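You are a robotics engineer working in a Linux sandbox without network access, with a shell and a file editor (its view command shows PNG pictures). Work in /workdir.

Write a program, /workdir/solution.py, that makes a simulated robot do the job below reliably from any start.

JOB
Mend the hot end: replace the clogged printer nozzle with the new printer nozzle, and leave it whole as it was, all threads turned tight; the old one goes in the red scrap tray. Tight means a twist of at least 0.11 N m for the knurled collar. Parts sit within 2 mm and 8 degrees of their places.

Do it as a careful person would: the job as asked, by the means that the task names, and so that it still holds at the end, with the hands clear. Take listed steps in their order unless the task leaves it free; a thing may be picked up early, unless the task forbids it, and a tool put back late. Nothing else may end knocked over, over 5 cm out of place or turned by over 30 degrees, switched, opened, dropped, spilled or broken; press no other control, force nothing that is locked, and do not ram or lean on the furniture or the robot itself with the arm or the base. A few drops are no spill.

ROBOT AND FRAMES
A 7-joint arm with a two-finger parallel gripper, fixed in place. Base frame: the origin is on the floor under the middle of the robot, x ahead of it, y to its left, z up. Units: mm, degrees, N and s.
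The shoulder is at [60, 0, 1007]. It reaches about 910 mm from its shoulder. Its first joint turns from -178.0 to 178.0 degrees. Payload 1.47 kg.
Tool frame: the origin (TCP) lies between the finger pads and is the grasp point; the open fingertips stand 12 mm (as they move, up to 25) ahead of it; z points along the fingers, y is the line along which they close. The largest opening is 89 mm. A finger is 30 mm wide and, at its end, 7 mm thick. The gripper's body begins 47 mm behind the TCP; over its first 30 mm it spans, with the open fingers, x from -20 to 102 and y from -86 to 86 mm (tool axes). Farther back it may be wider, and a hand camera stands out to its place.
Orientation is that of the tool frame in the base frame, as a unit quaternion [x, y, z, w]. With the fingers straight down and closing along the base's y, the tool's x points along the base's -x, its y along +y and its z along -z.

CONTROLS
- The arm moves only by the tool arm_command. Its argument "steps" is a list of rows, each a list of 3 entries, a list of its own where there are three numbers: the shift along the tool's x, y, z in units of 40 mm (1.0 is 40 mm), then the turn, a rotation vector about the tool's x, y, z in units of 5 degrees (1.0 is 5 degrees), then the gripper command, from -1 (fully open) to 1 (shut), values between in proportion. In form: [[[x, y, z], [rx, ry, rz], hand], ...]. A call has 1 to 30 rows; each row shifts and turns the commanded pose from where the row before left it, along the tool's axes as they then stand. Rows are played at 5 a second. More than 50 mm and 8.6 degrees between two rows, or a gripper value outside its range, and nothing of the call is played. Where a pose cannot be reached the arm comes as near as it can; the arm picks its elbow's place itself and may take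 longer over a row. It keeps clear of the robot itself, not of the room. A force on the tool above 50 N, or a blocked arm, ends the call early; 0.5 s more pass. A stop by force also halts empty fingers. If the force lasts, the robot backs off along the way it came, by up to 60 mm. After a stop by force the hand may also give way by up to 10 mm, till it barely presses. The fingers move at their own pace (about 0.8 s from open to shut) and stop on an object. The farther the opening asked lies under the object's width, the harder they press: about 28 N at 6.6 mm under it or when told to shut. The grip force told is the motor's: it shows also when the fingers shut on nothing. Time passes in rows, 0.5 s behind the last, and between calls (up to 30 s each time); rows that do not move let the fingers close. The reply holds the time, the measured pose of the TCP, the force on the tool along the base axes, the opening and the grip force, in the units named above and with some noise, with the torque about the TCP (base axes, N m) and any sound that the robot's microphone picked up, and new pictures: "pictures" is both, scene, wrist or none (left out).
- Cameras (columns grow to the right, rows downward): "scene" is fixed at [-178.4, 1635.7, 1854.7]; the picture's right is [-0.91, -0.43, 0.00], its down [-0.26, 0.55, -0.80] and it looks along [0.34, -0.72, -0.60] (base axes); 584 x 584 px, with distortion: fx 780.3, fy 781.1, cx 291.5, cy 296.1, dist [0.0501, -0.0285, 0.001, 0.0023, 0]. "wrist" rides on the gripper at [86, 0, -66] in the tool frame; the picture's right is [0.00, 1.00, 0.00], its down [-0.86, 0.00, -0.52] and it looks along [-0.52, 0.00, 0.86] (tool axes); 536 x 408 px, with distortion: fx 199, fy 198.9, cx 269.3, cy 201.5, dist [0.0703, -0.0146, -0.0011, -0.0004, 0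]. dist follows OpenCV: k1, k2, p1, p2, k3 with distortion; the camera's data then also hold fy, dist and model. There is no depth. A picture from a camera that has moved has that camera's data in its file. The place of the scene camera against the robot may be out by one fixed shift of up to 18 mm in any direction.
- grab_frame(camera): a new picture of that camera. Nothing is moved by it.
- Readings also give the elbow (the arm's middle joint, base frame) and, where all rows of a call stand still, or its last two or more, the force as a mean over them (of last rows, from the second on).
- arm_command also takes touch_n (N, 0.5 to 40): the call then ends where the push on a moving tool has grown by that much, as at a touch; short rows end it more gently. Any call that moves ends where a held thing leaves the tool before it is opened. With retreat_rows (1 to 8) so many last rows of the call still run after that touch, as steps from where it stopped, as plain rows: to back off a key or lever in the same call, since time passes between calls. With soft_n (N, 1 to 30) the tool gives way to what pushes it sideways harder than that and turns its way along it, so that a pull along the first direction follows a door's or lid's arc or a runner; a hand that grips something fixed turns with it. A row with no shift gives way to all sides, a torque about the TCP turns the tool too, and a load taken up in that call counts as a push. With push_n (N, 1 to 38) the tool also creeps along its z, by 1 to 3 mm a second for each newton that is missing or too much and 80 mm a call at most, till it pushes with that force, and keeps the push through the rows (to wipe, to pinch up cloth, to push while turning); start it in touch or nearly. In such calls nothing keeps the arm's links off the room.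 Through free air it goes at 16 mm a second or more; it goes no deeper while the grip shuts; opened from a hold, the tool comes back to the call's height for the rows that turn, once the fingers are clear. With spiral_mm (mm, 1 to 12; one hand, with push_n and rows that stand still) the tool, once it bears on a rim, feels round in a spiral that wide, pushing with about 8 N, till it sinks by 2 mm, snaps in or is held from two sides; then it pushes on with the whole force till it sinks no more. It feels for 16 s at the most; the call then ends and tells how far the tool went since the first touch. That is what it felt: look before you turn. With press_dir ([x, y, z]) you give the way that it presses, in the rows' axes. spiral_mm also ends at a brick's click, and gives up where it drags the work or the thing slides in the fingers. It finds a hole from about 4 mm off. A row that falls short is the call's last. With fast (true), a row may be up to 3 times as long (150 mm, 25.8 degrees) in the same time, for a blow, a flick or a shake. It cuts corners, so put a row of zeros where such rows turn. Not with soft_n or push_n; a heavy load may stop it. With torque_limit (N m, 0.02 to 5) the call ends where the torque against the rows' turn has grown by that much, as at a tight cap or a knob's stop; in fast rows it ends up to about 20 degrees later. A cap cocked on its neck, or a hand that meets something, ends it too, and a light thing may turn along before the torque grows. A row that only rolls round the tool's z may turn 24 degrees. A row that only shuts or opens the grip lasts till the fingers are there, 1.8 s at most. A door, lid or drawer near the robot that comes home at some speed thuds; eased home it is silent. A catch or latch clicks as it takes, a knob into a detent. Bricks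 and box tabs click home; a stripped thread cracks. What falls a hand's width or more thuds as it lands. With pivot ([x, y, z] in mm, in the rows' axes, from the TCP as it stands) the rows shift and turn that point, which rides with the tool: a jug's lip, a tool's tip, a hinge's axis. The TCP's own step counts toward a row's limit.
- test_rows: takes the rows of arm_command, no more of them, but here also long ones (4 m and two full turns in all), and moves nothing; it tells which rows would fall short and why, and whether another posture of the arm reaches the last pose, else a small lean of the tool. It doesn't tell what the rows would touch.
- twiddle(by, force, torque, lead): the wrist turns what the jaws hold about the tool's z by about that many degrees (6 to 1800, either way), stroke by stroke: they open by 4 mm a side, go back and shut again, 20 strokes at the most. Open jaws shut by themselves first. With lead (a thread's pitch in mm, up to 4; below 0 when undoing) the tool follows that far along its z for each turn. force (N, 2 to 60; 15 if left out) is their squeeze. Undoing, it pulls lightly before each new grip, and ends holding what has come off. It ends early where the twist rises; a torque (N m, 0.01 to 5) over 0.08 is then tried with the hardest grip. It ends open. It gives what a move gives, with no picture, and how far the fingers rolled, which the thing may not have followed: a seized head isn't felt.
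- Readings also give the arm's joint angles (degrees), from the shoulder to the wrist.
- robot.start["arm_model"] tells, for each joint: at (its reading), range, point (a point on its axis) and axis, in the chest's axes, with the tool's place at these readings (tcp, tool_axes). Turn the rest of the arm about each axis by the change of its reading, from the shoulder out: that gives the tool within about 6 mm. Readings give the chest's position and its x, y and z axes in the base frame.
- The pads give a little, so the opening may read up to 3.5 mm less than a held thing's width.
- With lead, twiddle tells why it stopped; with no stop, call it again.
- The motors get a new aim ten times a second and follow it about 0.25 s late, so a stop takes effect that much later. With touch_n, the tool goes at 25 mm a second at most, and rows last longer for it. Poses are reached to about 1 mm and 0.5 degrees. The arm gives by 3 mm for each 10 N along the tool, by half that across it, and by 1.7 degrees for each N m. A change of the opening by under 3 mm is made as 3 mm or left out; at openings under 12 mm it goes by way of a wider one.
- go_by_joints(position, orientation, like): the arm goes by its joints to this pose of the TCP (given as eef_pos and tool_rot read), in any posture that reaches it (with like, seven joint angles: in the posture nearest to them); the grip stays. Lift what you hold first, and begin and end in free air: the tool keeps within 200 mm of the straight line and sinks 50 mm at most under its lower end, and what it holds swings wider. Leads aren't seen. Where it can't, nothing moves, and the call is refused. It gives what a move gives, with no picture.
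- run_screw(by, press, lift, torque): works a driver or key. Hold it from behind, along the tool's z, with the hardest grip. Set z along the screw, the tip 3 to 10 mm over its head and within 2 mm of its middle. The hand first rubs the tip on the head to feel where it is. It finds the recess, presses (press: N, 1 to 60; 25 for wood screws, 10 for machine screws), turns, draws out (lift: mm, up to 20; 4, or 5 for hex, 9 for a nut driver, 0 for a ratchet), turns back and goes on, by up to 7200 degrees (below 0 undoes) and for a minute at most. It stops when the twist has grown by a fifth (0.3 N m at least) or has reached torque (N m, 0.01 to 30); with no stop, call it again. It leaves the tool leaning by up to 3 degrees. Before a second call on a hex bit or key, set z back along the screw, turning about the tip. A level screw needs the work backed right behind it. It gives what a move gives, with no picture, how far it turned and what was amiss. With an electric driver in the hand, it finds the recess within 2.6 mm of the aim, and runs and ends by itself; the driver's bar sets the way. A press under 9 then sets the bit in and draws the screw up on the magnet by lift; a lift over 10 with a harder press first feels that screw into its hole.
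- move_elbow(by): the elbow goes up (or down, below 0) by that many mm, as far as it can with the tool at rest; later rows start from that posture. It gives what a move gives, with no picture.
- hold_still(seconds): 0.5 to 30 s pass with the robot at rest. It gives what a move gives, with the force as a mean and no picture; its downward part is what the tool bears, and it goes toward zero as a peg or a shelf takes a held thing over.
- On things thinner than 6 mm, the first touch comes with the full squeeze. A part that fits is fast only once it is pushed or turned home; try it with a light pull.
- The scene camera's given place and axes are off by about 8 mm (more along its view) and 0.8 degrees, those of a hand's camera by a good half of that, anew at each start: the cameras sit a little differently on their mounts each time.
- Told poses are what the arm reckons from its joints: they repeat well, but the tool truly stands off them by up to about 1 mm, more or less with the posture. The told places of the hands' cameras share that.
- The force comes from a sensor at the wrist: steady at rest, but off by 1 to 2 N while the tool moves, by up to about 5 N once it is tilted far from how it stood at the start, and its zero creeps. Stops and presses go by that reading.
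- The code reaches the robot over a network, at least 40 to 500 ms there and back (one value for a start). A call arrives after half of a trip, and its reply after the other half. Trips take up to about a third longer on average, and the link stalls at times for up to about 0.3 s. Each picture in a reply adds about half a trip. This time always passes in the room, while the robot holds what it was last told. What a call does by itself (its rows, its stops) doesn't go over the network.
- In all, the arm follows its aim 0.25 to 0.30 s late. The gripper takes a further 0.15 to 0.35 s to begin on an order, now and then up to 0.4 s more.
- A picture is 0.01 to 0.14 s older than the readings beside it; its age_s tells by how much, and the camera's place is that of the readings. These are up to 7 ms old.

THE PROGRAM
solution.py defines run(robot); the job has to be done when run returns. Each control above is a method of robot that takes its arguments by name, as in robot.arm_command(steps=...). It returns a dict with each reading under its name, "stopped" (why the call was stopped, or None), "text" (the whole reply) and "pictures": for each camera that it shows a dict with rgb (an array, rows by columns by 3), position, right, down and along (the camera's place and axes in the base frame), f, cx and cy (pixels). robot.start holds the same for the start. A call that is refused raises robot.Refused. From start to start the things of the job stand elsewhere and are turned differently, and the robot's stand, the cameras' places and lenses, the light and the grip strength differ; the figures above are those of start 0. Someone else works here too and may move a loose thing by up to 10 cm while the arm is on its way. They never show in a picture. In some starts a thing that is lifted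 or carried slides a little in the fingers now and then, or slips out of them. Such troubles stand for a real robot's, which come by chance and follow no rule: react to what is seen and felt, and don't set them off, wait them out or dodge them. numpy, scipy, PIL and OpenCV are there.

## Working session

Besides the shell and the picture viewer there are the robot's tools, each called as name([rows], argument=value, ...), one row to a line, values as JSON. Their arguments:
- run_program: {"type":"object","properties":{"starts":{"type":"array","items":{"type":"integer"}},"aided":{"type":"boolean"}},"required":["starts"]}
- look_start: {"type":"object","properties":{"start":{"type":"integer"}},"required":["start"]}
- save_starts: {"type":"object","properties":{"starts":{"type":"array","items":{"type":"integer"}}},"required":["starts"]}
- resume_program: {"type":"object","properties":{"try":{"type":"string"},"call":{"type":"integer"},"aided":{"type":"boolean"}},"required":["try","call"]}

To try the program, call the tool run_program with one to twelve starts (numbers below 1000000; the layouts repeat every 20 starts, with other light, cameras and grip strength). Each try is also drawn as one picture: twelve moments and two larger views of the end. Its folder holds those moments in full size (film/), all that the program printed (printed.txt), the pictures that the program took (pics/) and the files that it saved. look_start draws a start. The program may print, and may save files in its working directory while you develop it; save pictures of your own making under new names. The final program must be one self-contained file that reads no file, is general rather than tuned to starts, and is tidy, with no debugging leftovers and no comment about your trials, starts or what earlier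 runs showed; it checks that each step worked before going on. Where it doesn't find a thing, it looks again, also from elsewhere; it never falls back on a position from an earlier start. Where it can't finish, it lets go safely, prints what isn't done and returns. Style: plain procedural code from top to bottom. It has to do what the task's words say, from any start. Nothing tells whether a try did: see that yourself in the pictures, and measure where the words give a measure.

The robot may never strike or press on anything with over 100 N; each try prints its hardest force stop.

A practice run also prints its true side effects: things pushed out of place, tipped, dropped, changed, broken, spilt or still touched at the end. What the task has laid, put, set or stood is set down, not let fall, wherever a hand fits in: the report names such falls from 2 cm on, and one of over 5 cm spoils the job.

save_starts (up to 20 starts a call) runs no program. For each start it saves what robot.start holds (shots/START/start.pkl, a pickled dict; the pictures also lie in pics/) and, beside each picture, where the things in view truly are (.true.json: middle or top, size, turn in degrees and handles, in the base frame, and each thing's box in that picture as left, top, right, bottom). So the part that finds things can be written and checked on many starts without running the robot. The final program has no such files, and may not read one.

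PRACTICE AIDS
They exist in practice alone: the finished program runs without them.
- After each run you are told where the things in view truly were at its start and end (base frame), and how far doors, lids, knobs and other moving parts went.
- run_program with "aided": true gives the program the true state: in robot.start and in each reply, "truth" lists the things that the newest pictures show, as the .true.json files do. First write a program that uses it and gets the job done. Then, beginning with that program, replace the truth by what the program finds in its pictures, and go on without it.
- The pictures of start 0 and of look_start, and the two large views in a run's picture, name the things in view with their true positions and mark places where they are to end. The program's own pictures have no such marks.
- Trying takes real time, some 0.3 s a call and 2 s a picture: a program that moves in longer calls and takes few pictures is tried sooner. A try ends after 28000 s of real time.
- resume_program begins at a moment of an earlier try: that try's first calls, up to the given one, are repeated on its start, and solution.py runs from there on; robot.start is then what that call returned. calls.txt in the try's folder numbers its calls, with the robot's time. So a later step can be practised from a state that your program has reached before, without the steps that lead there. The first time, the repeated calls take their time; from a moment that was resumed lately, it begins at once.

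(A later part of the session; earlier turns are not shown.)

```bash
cd /workdir; cat src/p6_finding.py; ls dev runs | head -150
```

```text
# ---------------------------------------------------------------- finding things

def search_hot_end(start):
    """The hot end's rough pose, from the first pictures or else from a sweep round the robot."""
    area = (shift(*arm['shoulder'][:2], USUAL_BENCH_HEIGHT), (-850, 850), (-850, 850))
    views = [make_view(start, camera) for camera in start['pictures']]
    first = bearing(arm['tool'][:3, 3] - arm['shoulder'])
    for swing in (40, 0, -40, -80, -120, -60, 0, 60, 120, None):
        found = sorted((entry for view in views for entry in candidates('hot end', [view], area, 10)),
                       key=lambda entry: -entry[0])
        if found and found[0][0] > 0.55:
            place = found[0][1]
            return place if apply(inverse(place), arm['shoulder'])[1] < 0 else place @ turn(z=180)
        if swing is None:
            raise RuntimeError('the hot end is not to be seen')
        side = np.clip(first + swing, -150, 150)
        point = arm['shoulder'] + apply(turn(z=side), (400, 0, 90))
        goal = shift(*point) @ pointing_down(side + 90)
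        roll = arm['reading']['joint angles'][6] + wrap(side - bearing(arm['tool'][:3, 3] - arm['shoulder']))
        drive(line(arm['tool'], goal, 25, roll - 90))
        move(goal, within=3)
        views = [snap('wrist'), snap('scene')]


def look_at(point, distance, side=None):
    """A picture of a point from about that far ahead of the TCP, if possible from a given side."""
    offset = shift(0.4 * (distance + 66) - 86, 0, -distance)
    tools = np.array([shift(*point) @ pointing_down(heading, lean) @ offset
                      for heading in arm['heading'] + np.arange(0, 360, 15) for lean in (-25, 0, 20, 40)])
    costs = pose_costs(tools, hand_balls(arm['reading']['finger_gap']), (), least=8, ample=25, floor=TALLEST - 8)
    rays = unit((tools @ arm['mount'])[:, :3, 3] - point)
    if side is not None:
        costs += 0.12 * angle(rays, side)
    sight = np.array([[shift(*point + far * ray) for far in range(15, 110, 8)] for ray in rays])
    costs += 0.6 * np.clip(8 - clearance(sight, np.zeros((1, 4)), SEAT, floor=-np.inf).min(1), 0, 12)
    if not np.isfinite(costs.min()):
        raise RuntimeError('the camera can not get there')
    travel(tools[np.argmin(costs)], within=5)
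    return snap()


def finger_offset(views):
    """How far along the tool the open fingers seem to stand from where they are."""
    views = [dict(view, tool=np.eye(4)) for view in views]
    guess = max((shift(z=z) for z in range(-24, 25)),
                key=lambda place: sum(support(view, 'open fingers', place) for view in views))
    return fit('open fingers', guess, views, (0.5, 0.5, 3, 0, 0, 0), (4, 2, 2))[2, 3]


def find_hot_end():
    """Measure the hot end's pose, and the hand camera's mount with it, from several sides."""
    set_gap(89)
    world.clear()
    place = world['mount'] = search_hot_end(arm['robot'].start)
    side = bearing(place[:3, 3] - arm['shoulder'])
    arm['heading'] = min(bearing(place[:3, 0]) + np.array([0, 180]), key=lambda h: abs(wrap(side - h - 180)))
    travel(place @ shift(0, -90, 320) @ turn(z=arm['heading'] - bearing(place[:3, 0])) @ pointing_down(0), within=5)
    views = [snap()]
    found = candidates('hot end', views, (place, (-120, 120), (-120, 120)), 3)
    if not found or found[0][0] < 0.5:
        raise RuntimeError('the hot end is not where it seemed to be')
    place = found[0][1] if angle(found[0][1][:3, 0], place[:3, 0]) < 90 else found[0][1] @ turn(z=180)
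    place = world['mount'] = fit('hot end', place, views, (20, 20, 30, 0, 0, 10))
    middle_heading = side + 180
    for swing, back, height in ((wrap(arm['heading'] - middle_heading), 30, 200), (100, 15, 135), (0, 15, 135),
                                (-100, 15, 135), (wrap(arm['heading'] - middle_heading), 0, 135)):
        travel(shift(*apply(place, (0, -back, height))) @ pointing_down(middle_heading + swing), within=3)
        views.append(snap())
        place = world['mount'] = fit('hot end', place, views, (20, 20, 100, 0, 0, 10), (12, 6, 3, 2), calibrate=True)
    along = finger_offset(views)
    arm['mount'] = shift(z=-along) @ arm['mount']
    place = fit('hot end', raised(place, along), views, (2, 2, 2, 0, 0, 2), (2, 2))
    if min(support(view, 'hot end', place) for view in views[2:]) < 0.5:
        raise RuntimeError('the views of the hot end do not agree')
    world['mount'] = place
    arm['heading'] = min(bearing(place[:3, 0]) + np.array([0, 180]), key=lambda h: abs(wrap(arm['heading'] - h)))
    for name in ('duct', 'sock', 'collar', 'old nozzle'):
        world[name] = seat(name)
    arm['views'] = views[:1]


def seat(name):
    return raised(world['mount'], SEAT[name])


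def on_axis(name):
    """Whether a part stands on the hot end, wholly or partly home."""
    local = inverse(world['mount']) @ world[name]
    in_line = name != 'duct' or abs(local[1, 0]) < 0.07
    return length(local[:2, 3]) < 3 and tilt(local) < 10 and local[2, 3] > SEAT[name] - 3 and in_line


def on_hot_end(name, place):
    """Whether a part at a place is up on the hot end, straight or not."""
    local = apply(inverse(world['mount']) @ place, middle(name))
    return length(local[:2]) < 45 and local[2] > 40


def outermost(name):
    """Whether the hot end has nothing on it that belongs over a part, or in its place."""
    return not any(other != name and other in world and on_axis(other) and LAYER[other] >= LAYER[name] for other in SEAT)


def in_tray(name):
    local = apply(inverse(world['tray']) @ world[name], middle(name))
    return bool(np.all(np.abs(local) < (46, 36, 40)))


def work_area():
    return world['mount'], (-450, 470), (-250, 135)


def plausibility(name, place):
    """Nought for a pose inside a fixed thing, less than one inside a loose thing, which may have moved."""
    inner = shift(*middle(name)) @ np.diag([0.7, 0.7, 0.7, 1]) @ shift(*-middle(name))
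    loose = {other for other in SEAT if other == name or (other in world and not on_axis(other))}
    if on_hot_end(name, place):
        return 1.0 * outermost(name)
    free = [clearance(place[None], thing_balls(name, inner), ignore, floor=-np.inf)[0] > -1
            for ignore in (loose | {'tray'}, {name})]
    return 0.9 * free[0] + 0.1 * free[1]


def levels_near(point):
    """The heights over the bench of the surfaces round a point."""
    tops = {'mount': 7.1, 'tray': 4.0, 'stand': 36.0}
    return [0.0] + [top for name, top in tops.items() if name in world and length((world[name][:3, 3] - point)[:2]) < 85]


def inspect(name, guess):
    """Look at a supposed part closely from two sides. Returns the best (agreement, pose) there."""
    centre = apply(guess, middle(name))
    views = [look_at(centre, 100)]
    eye = unit(camera_pose(views[0])[:3, 3] - centre)
    wanted = guess[:3, 2] if abs(guess[2, 2]) < 0.7 and abs(eye @ guess[:3, 2]) < 0.35 else np.cross(eye, UP)
    views.append(look_at(centre, 100, unit(wanted) * (1 if wanted @ world['mount'][:3, 1] < 0 else -1) + UP))
    places = [fit(name, guess, views, (10, 10, 0.5, 0, 0, 20), (4, 2, 2))]
    for level in levels_near(centre):
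        area = (shift(centre[0], centre[1], bench() + level), (-60, 60), (-60, 60))
        places += [place for _, place in candidates(name, views, area, 2)[:6]]
    places += [fit(name, place, views, (3, 3, 2, 6, 6, 8), (4, 2, 2)) for place in places]
    scores = [agreement(views, name, place) * plausibility(name, place)
              - 0.05 * (np.abs(np.subtract(RESTS[name], tilt(place))).min() > 0.01) for place in places]
    if max(scores) < 0.8:
        odd = odd_poses(name, views, centre)
        places += odd
        scores += [agreement(views, name, place) * plausibility(name, place) - 0.1 for place in odd]
    print('inspect', name, np.round(apply(inverse(world['mount']), centre)), [(round(float(scores[i]), 2), round(tilt(places[i])), int(i)) for i in np.argsort(scores)[::-1][:4]])
    return max(scores), places[np.argmax(scores)]


def seen_on_axis(name):
    """Look whether a part stands on the hot end, and note how high if it does."""
    travel(shift(*world['mount'][:3, 3]) @ shift(z=135) @ pointing_down(arm['heading']), within=3)
    view = snap()
    tries = [fit(name, raised(seat(name), height), [view], (0.3, 0.3, 3, 0, 0, 0), (4, 2, 2))
             for height in range(0, 92 - int(SEAT[name]), 5)]
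    scores = [support(view, name, place) * (place[2, 3] > seat(name)[2, 3] - 2.5) for place in tries]
    place = tries[np.argmax(scores)]
    print('on axis', name, np.round(scores, 2), np.round((place - seat(name))[:3, 3], 1))
    if max(scores) > 0.6:
        world[name] = place
    return max(scores) > 0.6


def lookouts(name):
    """Pictures in which to seek a thing: of where it was last, then of the whole work area."""
    aims = [(apply(world['mount'], (x, y, 0)), 240)
            for x, y in ((0, -70), (-240, -40), (240, -40), (-120, 50), (120, 50), (-330, -120), (-330, 50), (330, -120))]
    if name in world:
        aims.insert(0, (world[name][:3, 3], 170))
    else:
        yield from list(arm['views'])
    for point, distance in aims:
        try:
            arm['views'].append(look_at(point, distance))
        except RuntimeError:
            continue
        yield arm['views'][-1]


def suspects(name):
    """Poses that are worth a close look: what the lookouts show, and the top of the hot end."""
    for view in lookouts(name):
        found = [(score * plausibility(name, place), place) for score, place in candidates(name, [view], work_area())]
        yield from [place for score, place in sorted(found, key=lambda entry: -entry[0])[:6] if score > 0.45]
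        if outermost(name):
            yield raised(world['mount'], 80) @ shift(*-middle(name))


def locate(name):
    """Find a part wherever it stands or lies, and note its pose."""
    set_gap(89)
    if outermost(name) and seen_on_axis(name):
        return
    seen = []
    for place in suspects(name):
        centre = apply(place, middle(name))
        if all(length(centre - other) > 25 for _, _, other in seen):
            world[name] = place
            try:
                seen.append((*inspect(name, place), centre))
            except RuntimeError:
                seen.append((0, place, centre))
            del world[name]
            if seen[-1][0] > 0.66:
                break
    world.pop(name, None)
    score, place, _ = max(seen, key=lambda entry: entry[0], default=(0, None, None))
    if score < 0.5:
        raise RuntimeError(f'the {name} is not to be seen')
    world[name] = place


def locate_fixture(name, looks=9):
    """Find the tray or the stand in at most so many pictures. Returns whether it was found."""
    for _, view in zip(range(looks), lookouts(name)):
        found = candidates(name, [view], work_area(), 3)
        if found and found[0][0] > 0.55:
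            world[name] = found[0][1]
            return True
    return False


def find_tray():
    if not locate_fixture('tray'):
        raise RuntimeError('the scrap tray is not to be seen')


def survey():
    find_tray()
    locate_fixture('stand', 3)
    locate('new nozzle')


def refit(name, view, least):
    """Bring a resting thing's pose up to date from one picture. Returns whether it is still there."""
    place = fit(name, slide(view, name, world[name], 8)[1], [view], (3, 3, 0.2, 0, 0, 6), (3, 2, 2))
    score = support(view, name, place)
    print('refit', name, round(score, 2), np.round((place - world[name])[:3, 3], 1))
    if score > least:
        world[name] = place
    return score > least


def take_stock(name):
    """After trouble with a part: find it again, and its loose neighbours if they have moved."""
    locate(name)
    for other in ('tray', *SEAT):
        if other != name and other in world and length((world[other] - world[name])[:3, 3]) < 170:
            if other == 'tray':
                find_tray()
            elif not on_axis(other) and not refit(other, look_at(world[other][:3, 3], 120), 0.55):
                locate(other)


dev:
a.png
aided.py
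base.py
brief.sh
build.sh
cal.pkl
cal2.pkl
cal3.npy
calls.sh
data.py
dbuild.sh
devtail.py
dims.py
dims2.py
drops.py
e1.py
e2.py
e3.py
e4.py
e5.py
e6.py
e7.py
e_.py
ed.py
exp.sh
io_.py
layout.py
lib.py
log.sh
m.png
m2.png
meas.py
meas2.py
meas3.py
mont.py
overview.py
sc0.png
sc12.png
sc18.png
sc6.png
summ.py
t1.py
t10.py
t2.py
t3.py
t4.py
t5.py
t6.py
t7.py
t8.py
t9.py
u1.py
u2.py
u3.py
u4.py
u5.py
u6.py
u7.py
u8.py
v1.py
v2.py
v3.py
v4.py
v5.py
v6.py
v7.py
v8.py
wr0.png
wr18.png
wr9.png

runs:
002_start1
003_start3
004_start3
005_start3
006_start3
007_start3
008_start3
009_start0
009_start4
010_start1
010_start12
010_start14
010_start2
010_start5
010_start7
010_start8
010_start9
011_start8
012_start3
012_start8
013_start8
014_start8
015_start10
015_start3
015_start6
016_start10
017_start0
017_start1
017_start2
017_start4
018_start11
018_start13
018_start2
018_start5
018_start9
019_start35
019_start36
019_start37
019_start38
020_start35
021_start35
022_start37
023_start35
024_start0
025_start3
026_start3
027_start3
028_start3
029_start3
030_start3
031_start3
032_start3
033_start3
034_start3
035_start40
035_start41
035_start42
035_start43
035_start44
035_start45
036_start46
036_start47
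036_start48
036_start49
036_start50
036_start51
036_start52
```

```bash
cd /workdir; cat src/p4_space.py src/p5_motion.py
```

```text
# ---------------------------------------------------------------- room to move

# The leaflets stand behind the hot end; the hand keeps out of this box (the hot end's frame).
LEAFLETS = block((-450, 700), (128, 400), (0, 270))
TALLEST = 53.0      # a loose part, which may have been moved unseen


def bench():
    return world['mount'][2, 3]


def hand_balls(gap):
    """Points and balls (x, y, z, radius) that fill the hand and the wrist, in the tool frame."""
    y, z = gap / 2, fingertip(gap)
    balls = [(x, y + out, z - back, 0) for x in (-15, -5, 5, 15)
             for out, back in ((0, 0), (7.5, 0), (0, 10), (7.5, 10), (0, 20), (11, 20), (0, 34), (11, 34))]
    balls += [(0, y + 12, z - 52, 20), (0, y / 2 + 38, -58, 24), (0, 25, -90, 42), (86, 30, -67, 19)]
    balls += [(x, -y, z, radius) for x, y, z, radius in balls]
    return np.array(balls + [(86, 0, -67, 19), (60, 0, -100, 28), (-20, 0, -100, 37), (-28, 0, -148, 48),
                             (0, 0, -150, 50), (0, 0, -200, 52), (0, 0, -250, 58)])


def thing_balls(name, place):
    points = apply(place, corners(name)[::3])
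    return np.c_[points, np.zeros(len(points))]


def obstacles(ignore):
    """Boxes round the known things, as (frame, solid); the tray counts by its floor and walls."""
    boxes = [(world['mount'], LEAFLETS)]
    for name, place in world.items():
        if name not in ignore:
            solids = TRAY_WALLS if name == 'tray' else [solid for _, layer in SHAPES[name] for solid in layer]
            boxes += [(place, solid) for solid in solids]
    return boxes


def clearance(places, balls, ignore=(), floor=0.0):
    """For each of a stack of poses, how far balls that ride with it stay from the things and the bench.

    The bench is taken to be higher by floor.
    """
    points = apply(places, balls[:, :3])
    room = points[..., 2] - bench() - floor
    for frame, solid in obstacles(ignore):
        local = apply(inverse(frame), points)
        outside = np.maximum(solid.min(0) - local, local - solid.max(0))
        room = np.minimum(room, length(np.maximum(outside, 0)) + np.minimum(outside.max(-1), 0))
    return np.min(room - balls[:, 3], axis=-1)


def heading_of(tools):
    return bearing(tools[..., :3, 1]) - 90


def posture(tools):
    """With the elbow up: the distance from shoulder to wrist, the wrist's bend and the forearm's roll."""
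    along = tools[..., :3, 2]
    wrist = tools[..., :3, 3] - 247 * along - arm['shoulder']
    ahead = np.sum(wrist * along, -1)
    stretch = np.hypot(ahead, length(wrist - ahead[..., None] * along) - 76)
    crook = np.arccos(np.clip((stretch ** 2 + 351 ** 2 - 298 ** 2) / (2 * stretch * 351), -1, 1))
    slope = (np.arcsin(unit(wrist)[..., 2]) - crook - np.radians(13))[..., None]
    outward = unit(wrist * (1, 1, 0))
    forearm, under = outward * np.cos(slope) + UP * np.sin(slope), outward * np.sin(slope) - UP * np.cos(slope)
    return stretch, angle(forearm, along), angle(np.cross(forearm, along), np.cross(forearm, under))


def strain(tools):
    """How awkward each of a stack of tool poses is; infinite where the arm can't take it.

    Poses like one that has just failed cost more, so that the next try differs.
    """
    stretch, bend, roll = posture(tools)
    lean = 180 - tilt(tools)
    swing = wrap(bearing(tools[..., :3, 3] - arm['shoulder']) - heading_of(tools) - 180)
    cost = (0.04 * lean + 0.004 * np.abs(wrap(heading_of(tools) - arm['heading']))
            + 0.05 * np.maximum(stretch - 605, 0) + 0.05 * np.maximum(300 - stretch, 0)
            + 0.05 * np.maximum(35 - bend, 0) + 0.04 * np.maximum(np.abs(swing) - 115, 0))
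    for failed in arm['failed']:
        cost = cost + 3 * ((length((tools - failed)[..., :3, 3]) < 25) & (length((tools - failed)[..., :3, 0]) < 0.3))
    possible = (stretch < 636) & (stretch > 230) & (bend > 20) & (roll < 105) & (lean < 71) & (np.abs(swing) < 155)
    return np.where(possible, cost, np.inf)


def pose_costs(tools, balls, ignore, least=1.5, ample=4.0, floor=0.0):
    """The strain of tool poses plus a charge for tight room; infinite where the room is too small."""
    costs = strain(tools)
    usable = np.isfinite(costs)
    room = clearance(tools[usable], balls, ignore, floor)
    costs[usable] += np.where(room < least, np.inf, 2.5 * np.maximum(1 - room / ample, 0))
    return costs


def free_spots(name, count=1):
    """Free places on the bench before the hot end for a part to stand on, the best first."""
    spots = np.array([world['mount'] @ shift(x, y) for x in range(-220, 221, 10) for y in range(-150, 1, 10)])
    room = clearance(spots, np.array([[0, 0, 5, 0.0]]), {name}, floor=-np.inf)
    local = apply(inverse(world['mount']), spots[:, :3, 3])
    reach = length((spots[:, :3, 3] - arm['shoulder'])[:, :2])
    costs = (length(local) + 0.5 * np.abs(local[:, 1] + 50) + 8 * np.maximum(75 - room, 0)
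             + 3 * np.maximum(np.abs(reach - 510) - 110, 0))
    for failed in arm['failed']:
        costs += 200 * (length((spots - failed)[:, :2, 3]) < 50)
    chosen = []
    for _ in range(count):
        chosen.append(spots[np.argmin(costs)])
        costs += 1000 * (length((spots - chosen[-1])[:, :2, 3]) < 60)
    return chosen


# ---------------------------------------------------------------- moving

def note(reading):
    arm['reading'], arm['tool'] = reading, tool_pose(reading)
    return reading


def force():
    return np.array(arm['reading'].get('mean force') or arm['reading']['ft_force'], float)


def holding():
    return arm['held'] is not None and arm['reading']['grasp_force'] > 1.5 and (
        arm['reading']['finger_gap'] > 0.7 * arm['held'][2])


def check_hold():
    """Raise if the part in the hand has been lost."""
    if arm['held'] and not holding():
        name, in_hand, _ = arm['held']
        arm['held'], arm['dropped'] = None, name
        world[name] = arm['tool'] @ in_hand
        world[name][2, 3] = bench()
        raise RuntimeError(f'the {name} slipped out of the fingers')


def line(start, goal, step, spin=None):
    """Poses from start to goal, turning about the vertical by spin degrees (the short way if left out)."""
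    if spin is None:
        spin = wrap(heading_of(goal) - heading_of(start))
    swing = Rotation.from_matrix(goal[:3, :3] @ (turn(z=spin) @ start)[:3, :3].T).as_rotvec(degrees=True)
    way = goal[:3, 3] - start[:3, 3]
    count = int(max(length(way) / step, (abs(spin) + length(swing)) / 8)) + 1
    return [pose((turn(*swing * share) @ turn(z=spin * share) @ start)[:3, :3], start[:3, 3] + share * way)
            for share in np.arange(1, count + 1) / count]


def rows_through(poses):
    steps = inverse(np.array([arm['tool'], *poses[:-1]])) @ np.array(poses)
    turns = Rotation.from_matrix(steps[:, :3, :3]).as_rotvec(degrees=True)
    return [[(step[:3, 3] / 40).tolist(), (by / 5).tolist(), arm['grip']] for step, by in zip(steps, turns)]


def drive(poses, **options):
    """Take the tool through poses and let it settle. Returns why it stopped early, or None."""
    rows = rows_through(poses + poses[-1:] * 2)
    arm['heard'] = ''
    for first in range(0, len(rows), 30):
        reading = note(arm['robot'].arm_command(steps=rows[first:first + 30], **options))
        arm['heard'] += reading['text']
        if reading['stopped']:
            break
    check_hold()
    return None if 'left the tool' in (reading['stopped'] or '') else reading['stopped']


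def move(goal, step=20.0, within=1.0, **options):
    """Move in a straight line and trim the end. Returns False if the tool met something on the way."""
    for _ in range(4):
        stopped = drive(line(arm['tool'], goal, step), **options)
        if stopped:
            return False
        miss = inverse(goal) @ arm['tool']
        if length(miss[:3, 3]) < within and tilt(miss) < 1.5:
            break
    if length(miss[:3, 3]) > max(within, 3) or tilt(miss) > 3:
        arm['failed'].append(goal)
        raise RuntimeError('the arm did not get to where it was sent')
    return True


def raised(matrix, by):
    return shift(z=by) @ matrix


def set_gap(gap):
    arm['grip'] = float(np.clip(1 - 2 * gap / 89, -1, 1))
    note(arm['robot'].arm_command(steps=[[[0, 0, 0], [0, 0, 0], arm['grip']]]))


def route(goal, height, spin, upright):
    """Poses up to a height, across, and down to a goal; if upright, the hand turns so before the hot end."""
    start = arm['tool']
    a, d = (raised(end, max(height - end[2, 3], 0)) for end in (start, goal))
    front = apply(world['mount'], (0, -130, 0))
    b, c = (shift(*front[:2], end[2, 3]) @ pointing_down(heading_of(end)) for end in (a, d))
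    across = line(a, b, 25) + line(b, c, 25, spin) + line(c, d, 25) if upright else line(a, d, 25, spin)
    return line(start, a, 20), [a] + across, [d] + line(d, goal, 20)


def reachable(poses):
    """Ask the robot whether it can follow a path."""
    rows = rows_through(poses[::-1 - len(poses) // 30][::-1])
    text = arm['robot'].test_rows(steps=rows)['text']
    if 'every row is in reach' not in text: print('TEST', text[-150:])
    return 'every row is in reach' in text


def free_route(goal):
    """The lowest route that the arm can follow and that keeps the hand, and what it holds, clear of everything."""
    start, balls, ignore = arm['tool'], hand_balls(arm['reading']['finger_gap']), ()
    if arm['held']:
        balls, ignore = np.vstack([balls, thing_balls(*arm['held'][:2])]), {arm['held'][0]}
    floor = TALLEST - 8 if length((goal - start)[:2, 3]) > 15 else 0
    last_joint = arm['reading']['joint angles'][6] + wrap(
        bearing(goal[:3, 3] - arm['shoulder']) - bearing(start[:3, 3] - arm['shoulder']))
    short = wrap(heading_of(goal) - heading_of(start))
    spins = sorted((short, short - np.copysign(360, short)), key=lambda spin: abs(last_joint - spin))
    low, high = sorted((start[2, 3], goal[2, 3]))
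    for ceiling, margin, spin, upright in itertools.product((190, 400), (10, 4, 0), spins, (False, True)):
        for height in np.arange(low, max(high + 10, bench() + ceiling), 10):
            rise, across, descent = route(goal, height, spin, upright)
            stretch, bend, roll = posture(np.array(across))
            if (stretch.max() < 642 and bend[1:].min() > 12 and roll[1:].max() < 115
                    and clearance(np.array(across), balls, ignore, floor).min() > margin):
                if reachable(rise + across + descent):
                    return rise + across + descent
                break
    arm['failed'].append(goal)
    raise RuntimeError('there is no free way for the hand')


def unwind():
    """Bring a wrist that has turned over back to its usual posture, high over the bench."""
    drive(line(arm['tool'], raised(arm['tool'], bench() + 380 - arm['tool'][2, 3]), 20))
    side = bearing(world['mount'][:3, 3] - arm['shoulder'])
    ready = shift(*arm['shoulder'] + apply(turn(z=side), (330, 0, 100))) @ pointing_down(side + 180)
    if arm['tool'][2, 3] > bench() + 320:
        note(arm['robot'].go_by_joints(position=ready[:3, 3].tolist(), like=[float(side), -25, 0, 120, 0, 85, 0],
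                                       orientation=Rotation.from_matrix(ready[:3, :3]).as_quat().tolist()))


def keep_elbow_up():
    """The elbow wanders to the side as the arm moves about; bring it back over the arm."""
    wrist = apply(arm['tool'], (0, 0, -247)) - arm['shoulder']
    if abs((arm['reading']['elbow'] - arm['shoulder']) @ unit(np.cross(UP, wrist))) > 70:
        note(arm['robot'].move_elbow(by=250))


def travel(goal, within=2.0):
    """Take the hand to a goal in free air."""
    if arm['reading']['joint angles'][5] < 0 or abs(arm['reading']['joint angles'][4]) > 145:
        unwind()
    for _ in range(5):
        stopped = drive(free_route(goal))
        if stopped:
            raise RuntimeError(f'the arm was stopped: {stopped}')
        keep_elbow_up()
        miss = length((arm['tool'] - goal)[:3, 3])
        if miss < 10:
            break
    if miss > 10 or (miss > within and not move(goal, within=within)):
        raise RuntimeError('the arm did not get to where it was sent')


def lower(height, push, beyond=3.0):
    """Go straight down to meet something with the TCP at a height. Returns how far short it stopped."""
    for _ in range(2):
        drive(line(arm['tool'], raised(arm['tool'], height - beyond - arm['tool'][2, 3]), 2.0), touch_n=push)
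        if arm['tool'][2, 3] < height + 2.5:
            break
    return arm['tool'][2, 3] - height


def snap(camera='wrist'):
    """A picture with the arm at rest."""
    return make_view(note(arm['robot'].arm_command(steps=[[[0, 0, 0], [0, 0, 0], arm['grip']]], pictures=camera)), camera)
```

```bash
cd /workdir; cat src/p7_handling.py
```

```text
# ---------------------------------------------------------------- handling parts

# Ways to hold a part: the turn about its axis from closing along its y, its width there, the opening to
# ask for, the stretch of its axis that the pads bear on, and how far past its middle the fingertips go.
HOLDS = {
    'duct': [(0, 48, 0, (27, 35), 11), (90, 77, 0, (0, 35), 6)],
    'sock': [(90, 36, 28, (0, 28), 2)],
    'collar': [(90, 28, 0, (0, 13), 3)],
    'old nozzle': [(90, 12, 0, (33, 46), 4), (90, 5, 0, (0, 29), 5)],
    'new nozzle': [(90, 12, 0, (33, 46), 4), (90, 5, 0, (0, 29), 5)],
}
# Tilts at which a fallen part, let go of on its edge, tips on to the next side towards upright.
TIPS = {'duct': (10, 90), 'sock': (25, 105), 'collar': (45, 102.5)}
# The height of a part's foot at which it is clear of the hot end.
CLEAR = {'duct': 95, 'sock': 95, 'collar': 95, 'old nozzle': 73, 'new nozzle': 73}
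FLANGE = np.array([(0, y, z) for y in (-5.5, 0, 5.5) for z in (29.5, 33)])


def grasps(name, hold, starts, goals):
    """Tool poses, in a part's frame, that give a hold and that the arm may take at both ends, and their costs."""
    heading, width, _, (low, high), usual = hold
    tip = fingertip(width)
    tools = np.array([shift(z=(low + high) / 2) @ pointing_down(heading, lean) @ shift(z=usual - tip)
                      for lean in range(-175, 181, 5)])
    tools = tools[np.isfinite(sum(strain(ends[:, None] @ tools).min(0) for ends in (starts, goals)))]
    step = 1 if 'nozzle' in name else 2
    offsets = np.array([shift(across, 0, deeper) for across in range(-14, 15, step) for deeper in range(-8, 9, step)])
    tools = tools[:, None] @ offsets
    local = apply(inverse(tools), np.vstack([np.linspace((0, 0, low), (0, 0, high), 15), FLANGE]))
    inside_pad = np.minimum(15 - np.abs(local[..., 0]), tip - local[..., 2])
    grip = np.clip(inside_pad[..., :15] / 3, 0, 1).mean(-1) * (high - low)
    usable = (grip >= 3.5) & (('nozzle' not in name) | (inside_pad[..., 15:].max(-1) < 0))
    costs = np.abs(offsets[:, :3, 3]) @ (0.1, 0, 0.15) + 0.8 * np.maximum(8 - grip, 0)
    return tools[usable], costs[usable], grip[usable]


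def turns_of(name):
    """The turns about its axis that leave a part looking the same."""
    return np.array([turn(z=by) for by in range(0, 360, 180 if name == 'duct' else 15)])


def lying_at(name, spots, leans):
    """Poses in which a part rests on one of some spots at one of some tilts, at any heading."""
    poses = []
    for lean in leans:
        rest = turn(x=lean) @ shift(*-middle(name))
        rest = raised(rest, -apply(rest, corners(name))[:, 2].min())
        poses += [spot @ turn(z=heading) @ rest @ turn(z=spin)
                  for spot in spots for heading in range(0, 360, 15) for spin in (0, 180)]
    return np.array(poses)


def alike(name):
    """The poses that look the same as a part's present one."""
    place = world[name]
    if name != 'duct':
        level = np.cross(UP, place[:3, 2]) if 10 < tilt(place) < 170 else world['mount'][:3, 0]
        place = place @ turn(z=bearing(level @ place[:3, :3]))
    return place @ turns_of(name)


def plan(name, starts, goals):
    """The best way to take a part at one of some poses so that it can go to one of some others, or None.

    It holds the grasp, what that costs at each start, the best start, the part's width and the openings.
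    """
    best, least, holds = None, np.inf, HOLDS[name]
    if name == 'duct' and on_hot_end(name, goals[0]):
        holds = holds[1:]       # only held by its legs does it stay straight enough to find its pins
    for rank, hold in enumerate(holds):
        _, width, shut, _, _ = hold
        tools, costs, grips = grasps(name, hold, starts, goals)
        tips = np.array([(x, width / 2, fingertip(width), 0) for x in range(-15, 16, 10)])
        bounds = costs + rank
        for ends in (goals, starts):
            hopeful = bounds < least
            bounds[hopeful] += pose_costs(ends[:, None] @ tools[hopeful], tips, set(world) - {'mount'}, floor=-1.2).min(0)
        for index in np.argsort(bounds):
            for room, extra in ((6, 2.5), (11, 1), (22, 0)) if bounds[index] < least else ():
                opening = min(width + room, 89)
                balls = np.vstack([hand_balls(opening), hand_balls(width)])
                picks = pose_costs(starts @ tools[index], balls, {name}, floor=-1.2)
                cost = costs[index] + rank + picks.min()
                if cost < least:
                    cost += pose_costs(goals @ tools[index], balls, {name}, floor=-1.2).min()
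                if cost == np.inf:
                    break
                if cost + extra < least:
                    least = cost + extra
                    best = {'grasp': tools[index], 'costs': picks, 'from': starts[np.argmin(picks)],
                            'width': width, 'opening': opening, 'shut': shut, 'cost': least, 'grip': grips[index]}
    return best


def plan_regrasp(name, goals):
    """The cheapest way to a fallen part's goals by way of a free spot: (whole cost, way there, poses there)."""
    now, spots = tilt(world[name]), free_spots(name, 5)
    options = [(np.inf, None, None)]
    for lean in [lean for lean in TIPS.get(name, ()) if lean < now - 35][-1:]:
        places = lying_at(name, spots[:3], (lean,))
        way = plan(name, alike(name), places)
        if way:
            options.append((way['cost'] + 1 + lean / 25, way, places))
    if len(options) == 1:
        places = lying_at(name, spots, (min(RESTS[name], key=lambda rest: abs(rest - now)),))
        onward = plan(name, places, goals) if now < 135 or 'nozzle' in name else None
        if onward:
            places = places[onward['costs'] < onward['costs'].min() + 1]
        way = plan(name, alike(name), places)
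        if way:
            options.append((way['cost'] + 1 + (onward['cost'] if onward else 20), way, places))
    return min(options, key=lambda option: option[0])


def height_over(name, tool, gap):
    """How far the hand has to rise for its fingertips to be well over a part."""
    tips = apply(tool, hand_balls(gap)[:, :3])[:, 2].min()
    return max(apply(world[name], corners(name))[:, 2].max() - tips, 0) + 15


def reach_round(name, way):
    """Put the open fingers round a part; a loose one is looked at from above and again between them."""
    world[name] = way['from']
    tool = world[name] @ way['grasp']
    rise = height_over(name, tool, way['opening'])
    travel(raised(tool, rise))
    set_gap(way['opening'])
    for least in (None,) if on_axis(name) else (0.5, 0.3):
        if least and not refit(name, snap(), least):
            raise RuntimeError(f'the {name} is not where it was')
        tool = world[name] @ way['grasp']
        if length((tool - arm['tool'])[:2, 3]) > 1.5:
            move(raised(tool, max(arm['tool'][2, 3] - tool[2, 3], 0)), step=5, within=1.5, touch_n=6)
        if length((tool - arm['tool'])[:3, 3]) > 1:
            move(tool, step=4, touch_n=4)
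        if length((tool - arm['tool'])[:3, 3]) > 3:
            arm['failed'].append(tool)
            raise RuntimeError(f'the fingers met something beside the {name}')


def note_grip(name, way):
    """Check that the fingers have closed on the part, and note how it sits between them."""
    in_hand = inverse(arm['tool']) @ world[name]
    in_hand[1, 3] -= apply(in_hand, middle(name))[1]
    arm['held'], arm['opening'] = (name, in_hand, way['width']), way['opening']
    if not holding() or arm['reading']['finger_gap'] > way['width'] + 3:
        arm['held'] = None
        arm['failed'].append(arm['tool'])
        set_gap(way['opening'])
        raise RuntimeError(f'the fingers did not close on the {name}')


def lift_off(name):
    """Draw the held part up off the hot end; the duct has to come out of its catch first."""
    for _ in range(12 if name == 'duct' and on_axis(name) else 0):
        drive([raised(arm['tool'], 2.5 + max(-force()[2], 0) * 0.3)])
        if 'pop' in arm['heard'] or arm['tool'][2, 3] > tool_for(seat(name))[2, 3] + 5:
            break
    foot = apply(held_pose(), corners(name))[:, 2].min()
    if not move(raised(arm['tool'], max(bench() + CLEAR[name] - foot, 5)), step=6, within=3):
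        raise RuntimeError(f'the {name} does not come off')


def take(name, way):
    """Close the fingers on a part, and draw it off the hot end if it is on it."""
    print('take', name, round(way['cost'], 2), 'tilt', round(tilt(way['from'])), 'lean', np.round(180 - tilt(way['from'] @ way['grasp'])), np.round(way['grasp'][:3, 3], 1), way['opening'])
    reach_round(name, way)
    set_gap(way['shut'])
    note_grip(name, way)
    if on_hot_end(name, world[name]):
        lift_off(name)


def held_pose():
    return arm['tool'] @ arm['held'][1]


def tool_for(goal):
    """The tool pose that brings the held part to a goal."""
    return goal @ inverse(arm['held'][1])


def easiest(goals):
    """The one of some poses of the held part that suits the hand best."""
    name, _, width = arm['held']
    costs = pose_costs(tool_for(goals), np.vstack([hand_balls(arm['opening']), hand_balls(width)]), {name}, least=-1)
    if not np.isfinite(costs.min()):
        raise RuntimeError(f'the {name} can not be put there as it is held')
    return goals[np.argmin(costs)]


def see_in_hand():
    """Look whether the part has slid in the fingers, and note how it sits now. Returns the picture."""
    name, in_hand, width = arm['held']
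    view = snap()
    check_hold()
    place = fit(name, held_pose(), [view], (1.5, 0.2, 1.5, 0.5, 3, 5), (8, 4, 2, 2), axes=view['tool'])
    slid = length(apply(place, corners(name)) - apply(held_pose(), corners(name))).max()
    d = inverse(view['tool']) @ place @ inverse(in_hand)
    print('in hand', name, round(support(view, name, place), 2), round(slid, 1), np.round(apply(d, apply(in_hand, middle(name))) - apply(in_hand, middle(name)), 1), np.round(Rotation.from_matrix(d[:3, :3]).as_rotvec(degrees=True), 1))
    if slid > (5 if 'nozzle' in name else 1.7) and support(view, name, place) > max(0.55, support(view, name, held_pose()) + 0.1):
        arm['held'] = (name, inverse(view['tool']) @ place, width)
    return view


def let_go():
    """Open the fingers and draw them up off the part."""
    name = arm['held'][0]
    world[name], arm['held'] = held_pose(), None
    set_gap(arm['opening'])
    move(raised(arm['tool'], height_over(name, arm['tool'], arm['opening'])), step=10, within=3)


def hover(goal, height):
    """Carry the held part to over a goal and look at it there. Returns the picture."""
    travel(raised(tool_for(goal), height))
    return see_in_hand()


def set_down(goal):
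    """Lower the held part, from over a resting pose, until it touches, and let go of it."""
    name = arm['held'][0]
    if not move(raised(tool_for(goal), 8), within=1.5, touch_n=6) or lower(tool_for(goal)[2, 3], 2.5, 8) > 5:
        arm['failed'].append(arm['tool'])
        raise RuntimeError(f'something is in the way of the {name}')
    print('set down', name, round((held_pose() - goal)[2, 3], 1))
    let_go()
    world[name] = goal


def put_down(goals):
    goal = easiest(goals)
    hover(goal, 15)
    set_down(goal)


def fetch(name, goals):
    """Take a part so that it can go to one of some poses; a fallen one may be turned on the bench first."""
    for _ in range(5):
        way = plan(name, alike(name), goals)
        direct = way['cost'] if way else np.inf
        cost, first, places = plan_regrasp(name, goals) if direct > 4 else (np.inf, None, None)
        if way and direct <= cost:
            return take(name, way)
        if not first:
            break
        take(name, first)
        put_down(places)
        locate(name)
    raise RuntimeError(f'the {name} can not be taken as it lies')
```

```bash
cd /workdir; cat src/p8_job.py; cat dev/build.sh dev/lib.py dev/t6.py dev/u4.py dev/ed.py
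```

```text
# ---------------------------------------------------------------- the job

# How far a part stands over its seat before it is turned or pressed home.
PROUD = {'duct': 1.0, 'sock': 0.0, 'collar': 3.0, 'new nozzle': 2.0}
SPIRAL = {'duct': 3, 'sock': 3, 'collar': 3, 'new nozzle': 2}       # how widely a part feels for its seat
TWIST = 0.18        # N m, well over the 0.11 that counts as tight


def over_seat(name):
    return world[name][2, 3] - seat(name)[2, 3]


def twist_collar(by, **options):
    """Turn the collar until the hand stops by itself. Returns why it stopped."""
    way = {'from': raised(seat('collar'), over_seat('collar')), 'opening': 42, 'width': 28,
           'grasp': shift(z=28.7) @ pointing_down(arm['heading'] - bearing(world['mount'][:3, 0]))}
    reach_round('collar', way)
    for _ in range(3):
        reading = note(arm['robot'].twiddle(by=by, lead=1.0 if by > 0 else -1.0, **options))
        print('twiddle', reading['eef_pos'], reading['text'].split('fingers rolled')[-1].replace('\n', ' '))
        if reading['stopped']:
            break
    arm['grip'] = 1.0 if reading['grasp_force'] > 5 else 1 - 2 * reading['finger_gap'] / 89
    if 'come off' in (reading['stopped'] or ''):
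        world['collar'] = arm['tool'] @ inverse(way['grasp'])
        note_grip('collar', way)
    return reading['stopped'] or ''


def stands_free(name):
    room = clearance(world[name][None], thing_balls(name, np.eye(4)), {name}, floor=-np.inf)[0]
    return tilt(world[name]) < 10 and world[name][2, 3] < bench() + 3 and room > 15


def take_off(name):
    """Take a part off the hot end, or from where it fell, and stand it on the bench."""
    if stands_free(name):
        return
    if name == 'collar' and on_axis(name):
        if 'come off' not in twist_collar(-1440, force=30, torque=0.5):
            raise RuntimeError('the collar does not come off')
        lift_off(name)
    else:
        fetch(name, lying_at(name, free_spots(name), (0,)))
    put_down(lying_at(name, free_spots(name), (0,)))
    if not refit(name, snap(), 0.5):
        raise RuntimeError(f'the {name} is not where it was put')


def scrap(name):
    """Set a part down in the middle of the tray, also if it has fallen into it, and see that it is there."""
    leans = RESTS[name][:1] if tilt(world[name]) < 40 else RESTS[name][1:]
    if not in_tray(name) or arm['dropped'] == name:
        arm['dropped'] = None
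        fetch(name, lying_at(name, [raised(world['tray'], 4)], leans))
        for _ in range(3):
            goal = easiest(lying_at(name, [raised(world['tray'], 4)], leans))
            before = world['tray']
            if not refit('tray', hover(goal, 30), 0.5):
                find_tray()
            if length((world['tray'] - before)[:3, 3]) < 8:
                break
        set_down(goal)
    find_tray()
    if not refit(name, snap(), 0.5):
        locate(name)
    if not in_tray(name):
        raise RuntimeError(f'the {name} is not in the tray')


def feel_for_seat(name, height):
    """Lower the held part till the TCP is at a height, feeling round where it meets a rim. Returns whether it got there."""
    start = arm['tool']
    for _ in range(2):
        if lower(height, 4) < 2.5:
            break
        print('early', name, round(arm['tool'][2, 3] - height, 1))
        note(arm['robot'].arm_command(steps=[[[0, 0, 0], [0, 0, 0], arm['grip']]] * 5, push_n=5, spiral_mm=SPIRAL[name],
                                      press_dir=(-UP @ arm['tool'][:3, :3]).tolist()))
        check_hold()
        if arm['tool'][2, 3] < height + 2.5 or length((arm['tool'] - start)[:2, 3]) > 4.5:
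            break
    print('insert', name, round(arm['tool'][2, 3] - height, 1), np.round((arm['tool'] - start)[:2, 3], 1))
    return arm['tool'][2, 3] < height + 4 and length((arm['tool'] - start)[:2, 3]) < 4.5


def insert(name, goals):
    """Lower the held part onto its seat with a light push, and let go of it.

    Where it doesn't go on, it is also tried to either side, the way that it can slide in the fingers.
    """
    goal = easiest(goals)
    clear = CLEAR[name] - SEAT[name] - PROUD[name]
    for aside in (0, 0, 3.5, -3.5):
        hover(goal, clear)
        tool = shift(*unit(np.cross(UP, tool_for(goal)[:3, 1])) * aside) @ tool_for(goal)
        if length((raised(tool, clear) - arm['tool'])[:3, 3]) > 0.8:
            move(raised(tool, clear), within=0.8)
        if feel_for_seat(name, tool[2, 3]):
            return let_go()
        move(raised(arm['tool'], tool[2, 3] + clear - arm['tool'][2, 3]), step=6, within=3)
    raise RuntimeError(f'the {name} does not go on')


def put_on(name):
    """Put a part on the hot end, and see that it has gone down as far as it should."""
    if on_axis(name) and over_seat(name) < PROUD[name] + 1.5:
        return
    goals = raised(seat(name), PROUD[name]) @ turns_of(name)
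    fetch(name, goals)
    insert(name, goals)
    if not seen_on_axis(name) or over_seat(name) > PROUD[name] + 1.5:
        raise RuntimeError(f'the {name} does not sit in its place')


def screw_on(name):
    """Put the collar on and turn it tight; one that jams too high up comes off again."""
    put_on(name)
    reason = twist_collar(1440, force=20, torque=TWIST)
    if not seen_on_axis(name):
        raise RuntimeError('the collar is not on the hot end')
    if over_seat(name) > 1.5:
        take_off(name)
        raise RuntimeError('the collar did not run down its thread')
    if 'torque asked for' not in reason:
        raise RuntimeError('the collar is not tight')


def press_on(name):
    """Put the duct on and press it home with the fingertips, on both sides of the nozzle, until it snaps."""
    put_on(name)
    top = shift(*seat(name)[:3, 3]) @ shift(z=36.5 + fingertip(21)) @ pointing_down(arm['heading'])
    travel(raised(top, 20))
    set_gap(21)
    lower(top[2, 3], 3)
    calm = force()
    inward = unit((arm['shoulder'] - top[:3, 3]) * (1, 1, 0))
    for _ in range(30):
        push = force() - calm
        drive([shift(*(push * (1, 1, 0) / 8 + 0.3 * inward - 1.5 * UP)) @ arm['tool']])
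        snapped = 'snap' in arm['heard']
        astray = length((arm['tool'] - top)[:2, 3]) > 3 or arm['reading']['grasp_force'] > 5
        if snapped or astray or (force() - calm)[2] > 41:
            break
    print('press', snapped, np.round(force(), 1), np.round(arm['tool'][:3, 3] - top[:3, 3], 1))
    move(raised(top, 20), within=3)
    set_gap(89)
    if not seen_on_axis(name) or over_seat(name) > (1.5 if snapped else 0.5):
        raise RuntimeError('the duct has not snapped home')


STEPS = [
    ('find the hot end', find_hot_end, None),
    ('find the tray and the new nozzle', survey, None),
    ('take off the duct', take_off, 'duct'),
    ('take off the sock', take_off, 'sock'),
    ('unscrew the collar', take_off, 'collar'),
    ('put the clogged nozzle in the tray', scrap, 'old nozzle'),
    ('put in the new nozzle', put_on, 'new nozzle'),
    ('screw the collar tight', screw_on, 'collar'),
    ('put on the sock', put_on, 'sock'),
    ('press on the duct', press_on, 'duct'),
    ('see that the clogged nozzle is still in the tray', scrap, 'old nozzle'),
]


def free_hand():
    """Set down whatever is held, open the fingers and lift the hand clear."""
    try:
        if arm['held']:
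            name = arm['held'][0]
            put_down(lying_at(name, free_spots(name, 3), RESTS[name] + TIPS.get(name, ())))
    except (RuntimeError, arm['robot'].Refused):
        if arm['held']:
            lower(bench(), 3)
            let_go()
    if 'mount' in world:
        set_gap(min(arm['reading']['finger_gap'] + 6, 89))
        drive(line(arm['tool'], raised(arm['tool'], max(bench() + 135 - arm['tool'][2, 3], 0)), 10))


def carry_out(text, step, name):
    """Try a step a few times, taking stock anew after each failure. Returns whether it worked."""
    arm['failed'] = []
    for attempt in range(6):
        try:
            if attempt:
                free_hand()
            if name and (attempt or name not in world):
                take_stock(name)
            step(*[name] if name else [])
            return True
        except (RuntimeError, arm['robot'].Refused) as trouble:
            print(f'Trying to {text}: {trouble}.')
    return False


def run(robot):
    """Do the steps in turn, and leave the hand empty and clear."""
    note(robot.start)
    view = make_view(robot.start, 'wrist')
    arm.update(robot=robot, grip=-1.0, held=None, dropped=None, heading=0.0, views=[], mount=inverse(view['tool']) @ view['told'],
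               shoulder=np.array(robot.start['chest position']) + robot.start['arm_model']['point'][1])
    for number, (text, step, name) in enumerate(STEPS):
        if not carry_out(text, step, name):
            print('Not done: ' + '; '.join(text for text, _, _ in STEPS[number:]) + '.')
            break
    else:
        print('The hot end is mended.')
    try:
        free_hand()
    except (RuntimeError, robot.Refused) as trouble:
        print(f'The hand may not be clear: {trouble}.')
#!/bin/bash
# build.sh [extra files]: dev build;  build.sh final: plain
cd /workdir
if [ "$1" = final ]; then cat src/p[1-9]*.py > solution.py; else cat src/p[1-9]*.py dev/devtail.py "$@" > solution.py; fi
python3 -m pyflakes solution.py 2>/dev/null || python3 -c "import ast;ast.parse(open('solution.py').read())"
import sys,glob,json,pickle,time
sys.path.insert(0,'/workdir/dev')
for _f in sorted(glob.glob('/workdir/src/p[1-9]*.py')): exec(compile(open(_f).read(),_f,'exec'))
from data import load,sheet,T,RUNS
np.set_printoptions(precision=2,suppress=True,linewidth=170)
def draw(view,items,box=None,scale=2):
    im=np.uint8(np.clip(view['rgb'],0,255)); im=cv2.resize(im,None,fx=scale,fy=scale,interpolation=cv2.INTER_CUBIC)
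    for name,place in items:
        for c,p,n in outline(view,name,place):
            for q in project(view,apply(place,p)): cv2.circle(im,tuple(np.int32(np.rint((q+.5)*scale-.5)).tolist()),1 if scale>2 else 0,(0,255,0),-1)
    if box is not None:
        c=(project(view,box[0])+.5)*scale; h=box[1]*scale
        im=cv2.getRectSubPix(im,(2*h,2*h),(float(round(c[0]))+.5,float(round(c[1]))+.5))
    return im
def trueH(d):
    t=T(d,'duct'); return shift(t['centre'][0],t['centre'][1],730)@turn(z=t['yaw'])
from lib import *
for s in range(20):
    d=pickle.load(open('/workdir/shots/%d/start.pkl'%s,'rb'))
    tr=json.load(open('/workdir/shots/%d/pics/000_scene.true.json'%s))['things']
    t=next(x for x in tr if 'duct' in x['name'])
    line='%2d'%s
    for cam in ('scene','wrist'):
        v=make_view(d,cam); 
        if cam=='wrist': arm['mount']=inverse(v['tool'])@v['told']
        arm.setdefault('mount',np.eye(4))
        t0=time.time()
        c=candidates('hot end',[v],(shift(60,0,730),(-850,850),(-850,850)),14)
        good=[(a,p) for a,p in c if length(p[:2,3]-t['centre'][:2])<45]; bad=[a for a,p in c if length(p[:2,3]-t['centre'][:2])>=45]
        line+=' | %s true %s  false %.2f %.1fs'%(cam,'%.2f e%4.1f y%5.1f'%(good[0][0],length(good[0][1][:2,3]-t['centre'][:2]),wrap(2*(bearing(good[0][1][:3,0])-t['yaw']))/2) if good else '      none       ',max(bad+[0]),time.time()-t0)
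    print(line)
from lib import *
import sys
D=load(sys.argv[1]); ims=[]
for i in map(int,sys.argv[2].split(',')):
    d=D[i]; arm['mount']=d['mount']; world.clear(); world.update(d['world'])
    v=make_view(d,'wrist'); im=draw(v,[(k,p) for k,p in world.items() if k in sys.argv[3:]],scale=1)
    cv2.putText(im,'%d %s'%(i,d['tag']),(3,400),0,.5,(255,0,0),1); ims.append(im)
sheet(ims,'m.png',3)
def sub(p, a, b):
    p='/workdir/src/'+p; s=open(p).read(); assert s.count(a)==1, (p,a,s.count(a)); open(p,'w').write(s.replace(a,b))
def between(p, a, b, new):
    p='/workdir/src/'+p; s=open(p).read(); i=s.index(a); j=s.index(b,i) if b else len(s); open(p,'w').write(s[:i]+new+s[j:])
P1,P2,P3,P4,P5,P6,P7,P8='p1_geometry.py p2_things.py p3_vision.py p4_space.py p5_motion.py p6_finding.py p7_handling.py p8_job.py'.split()
```

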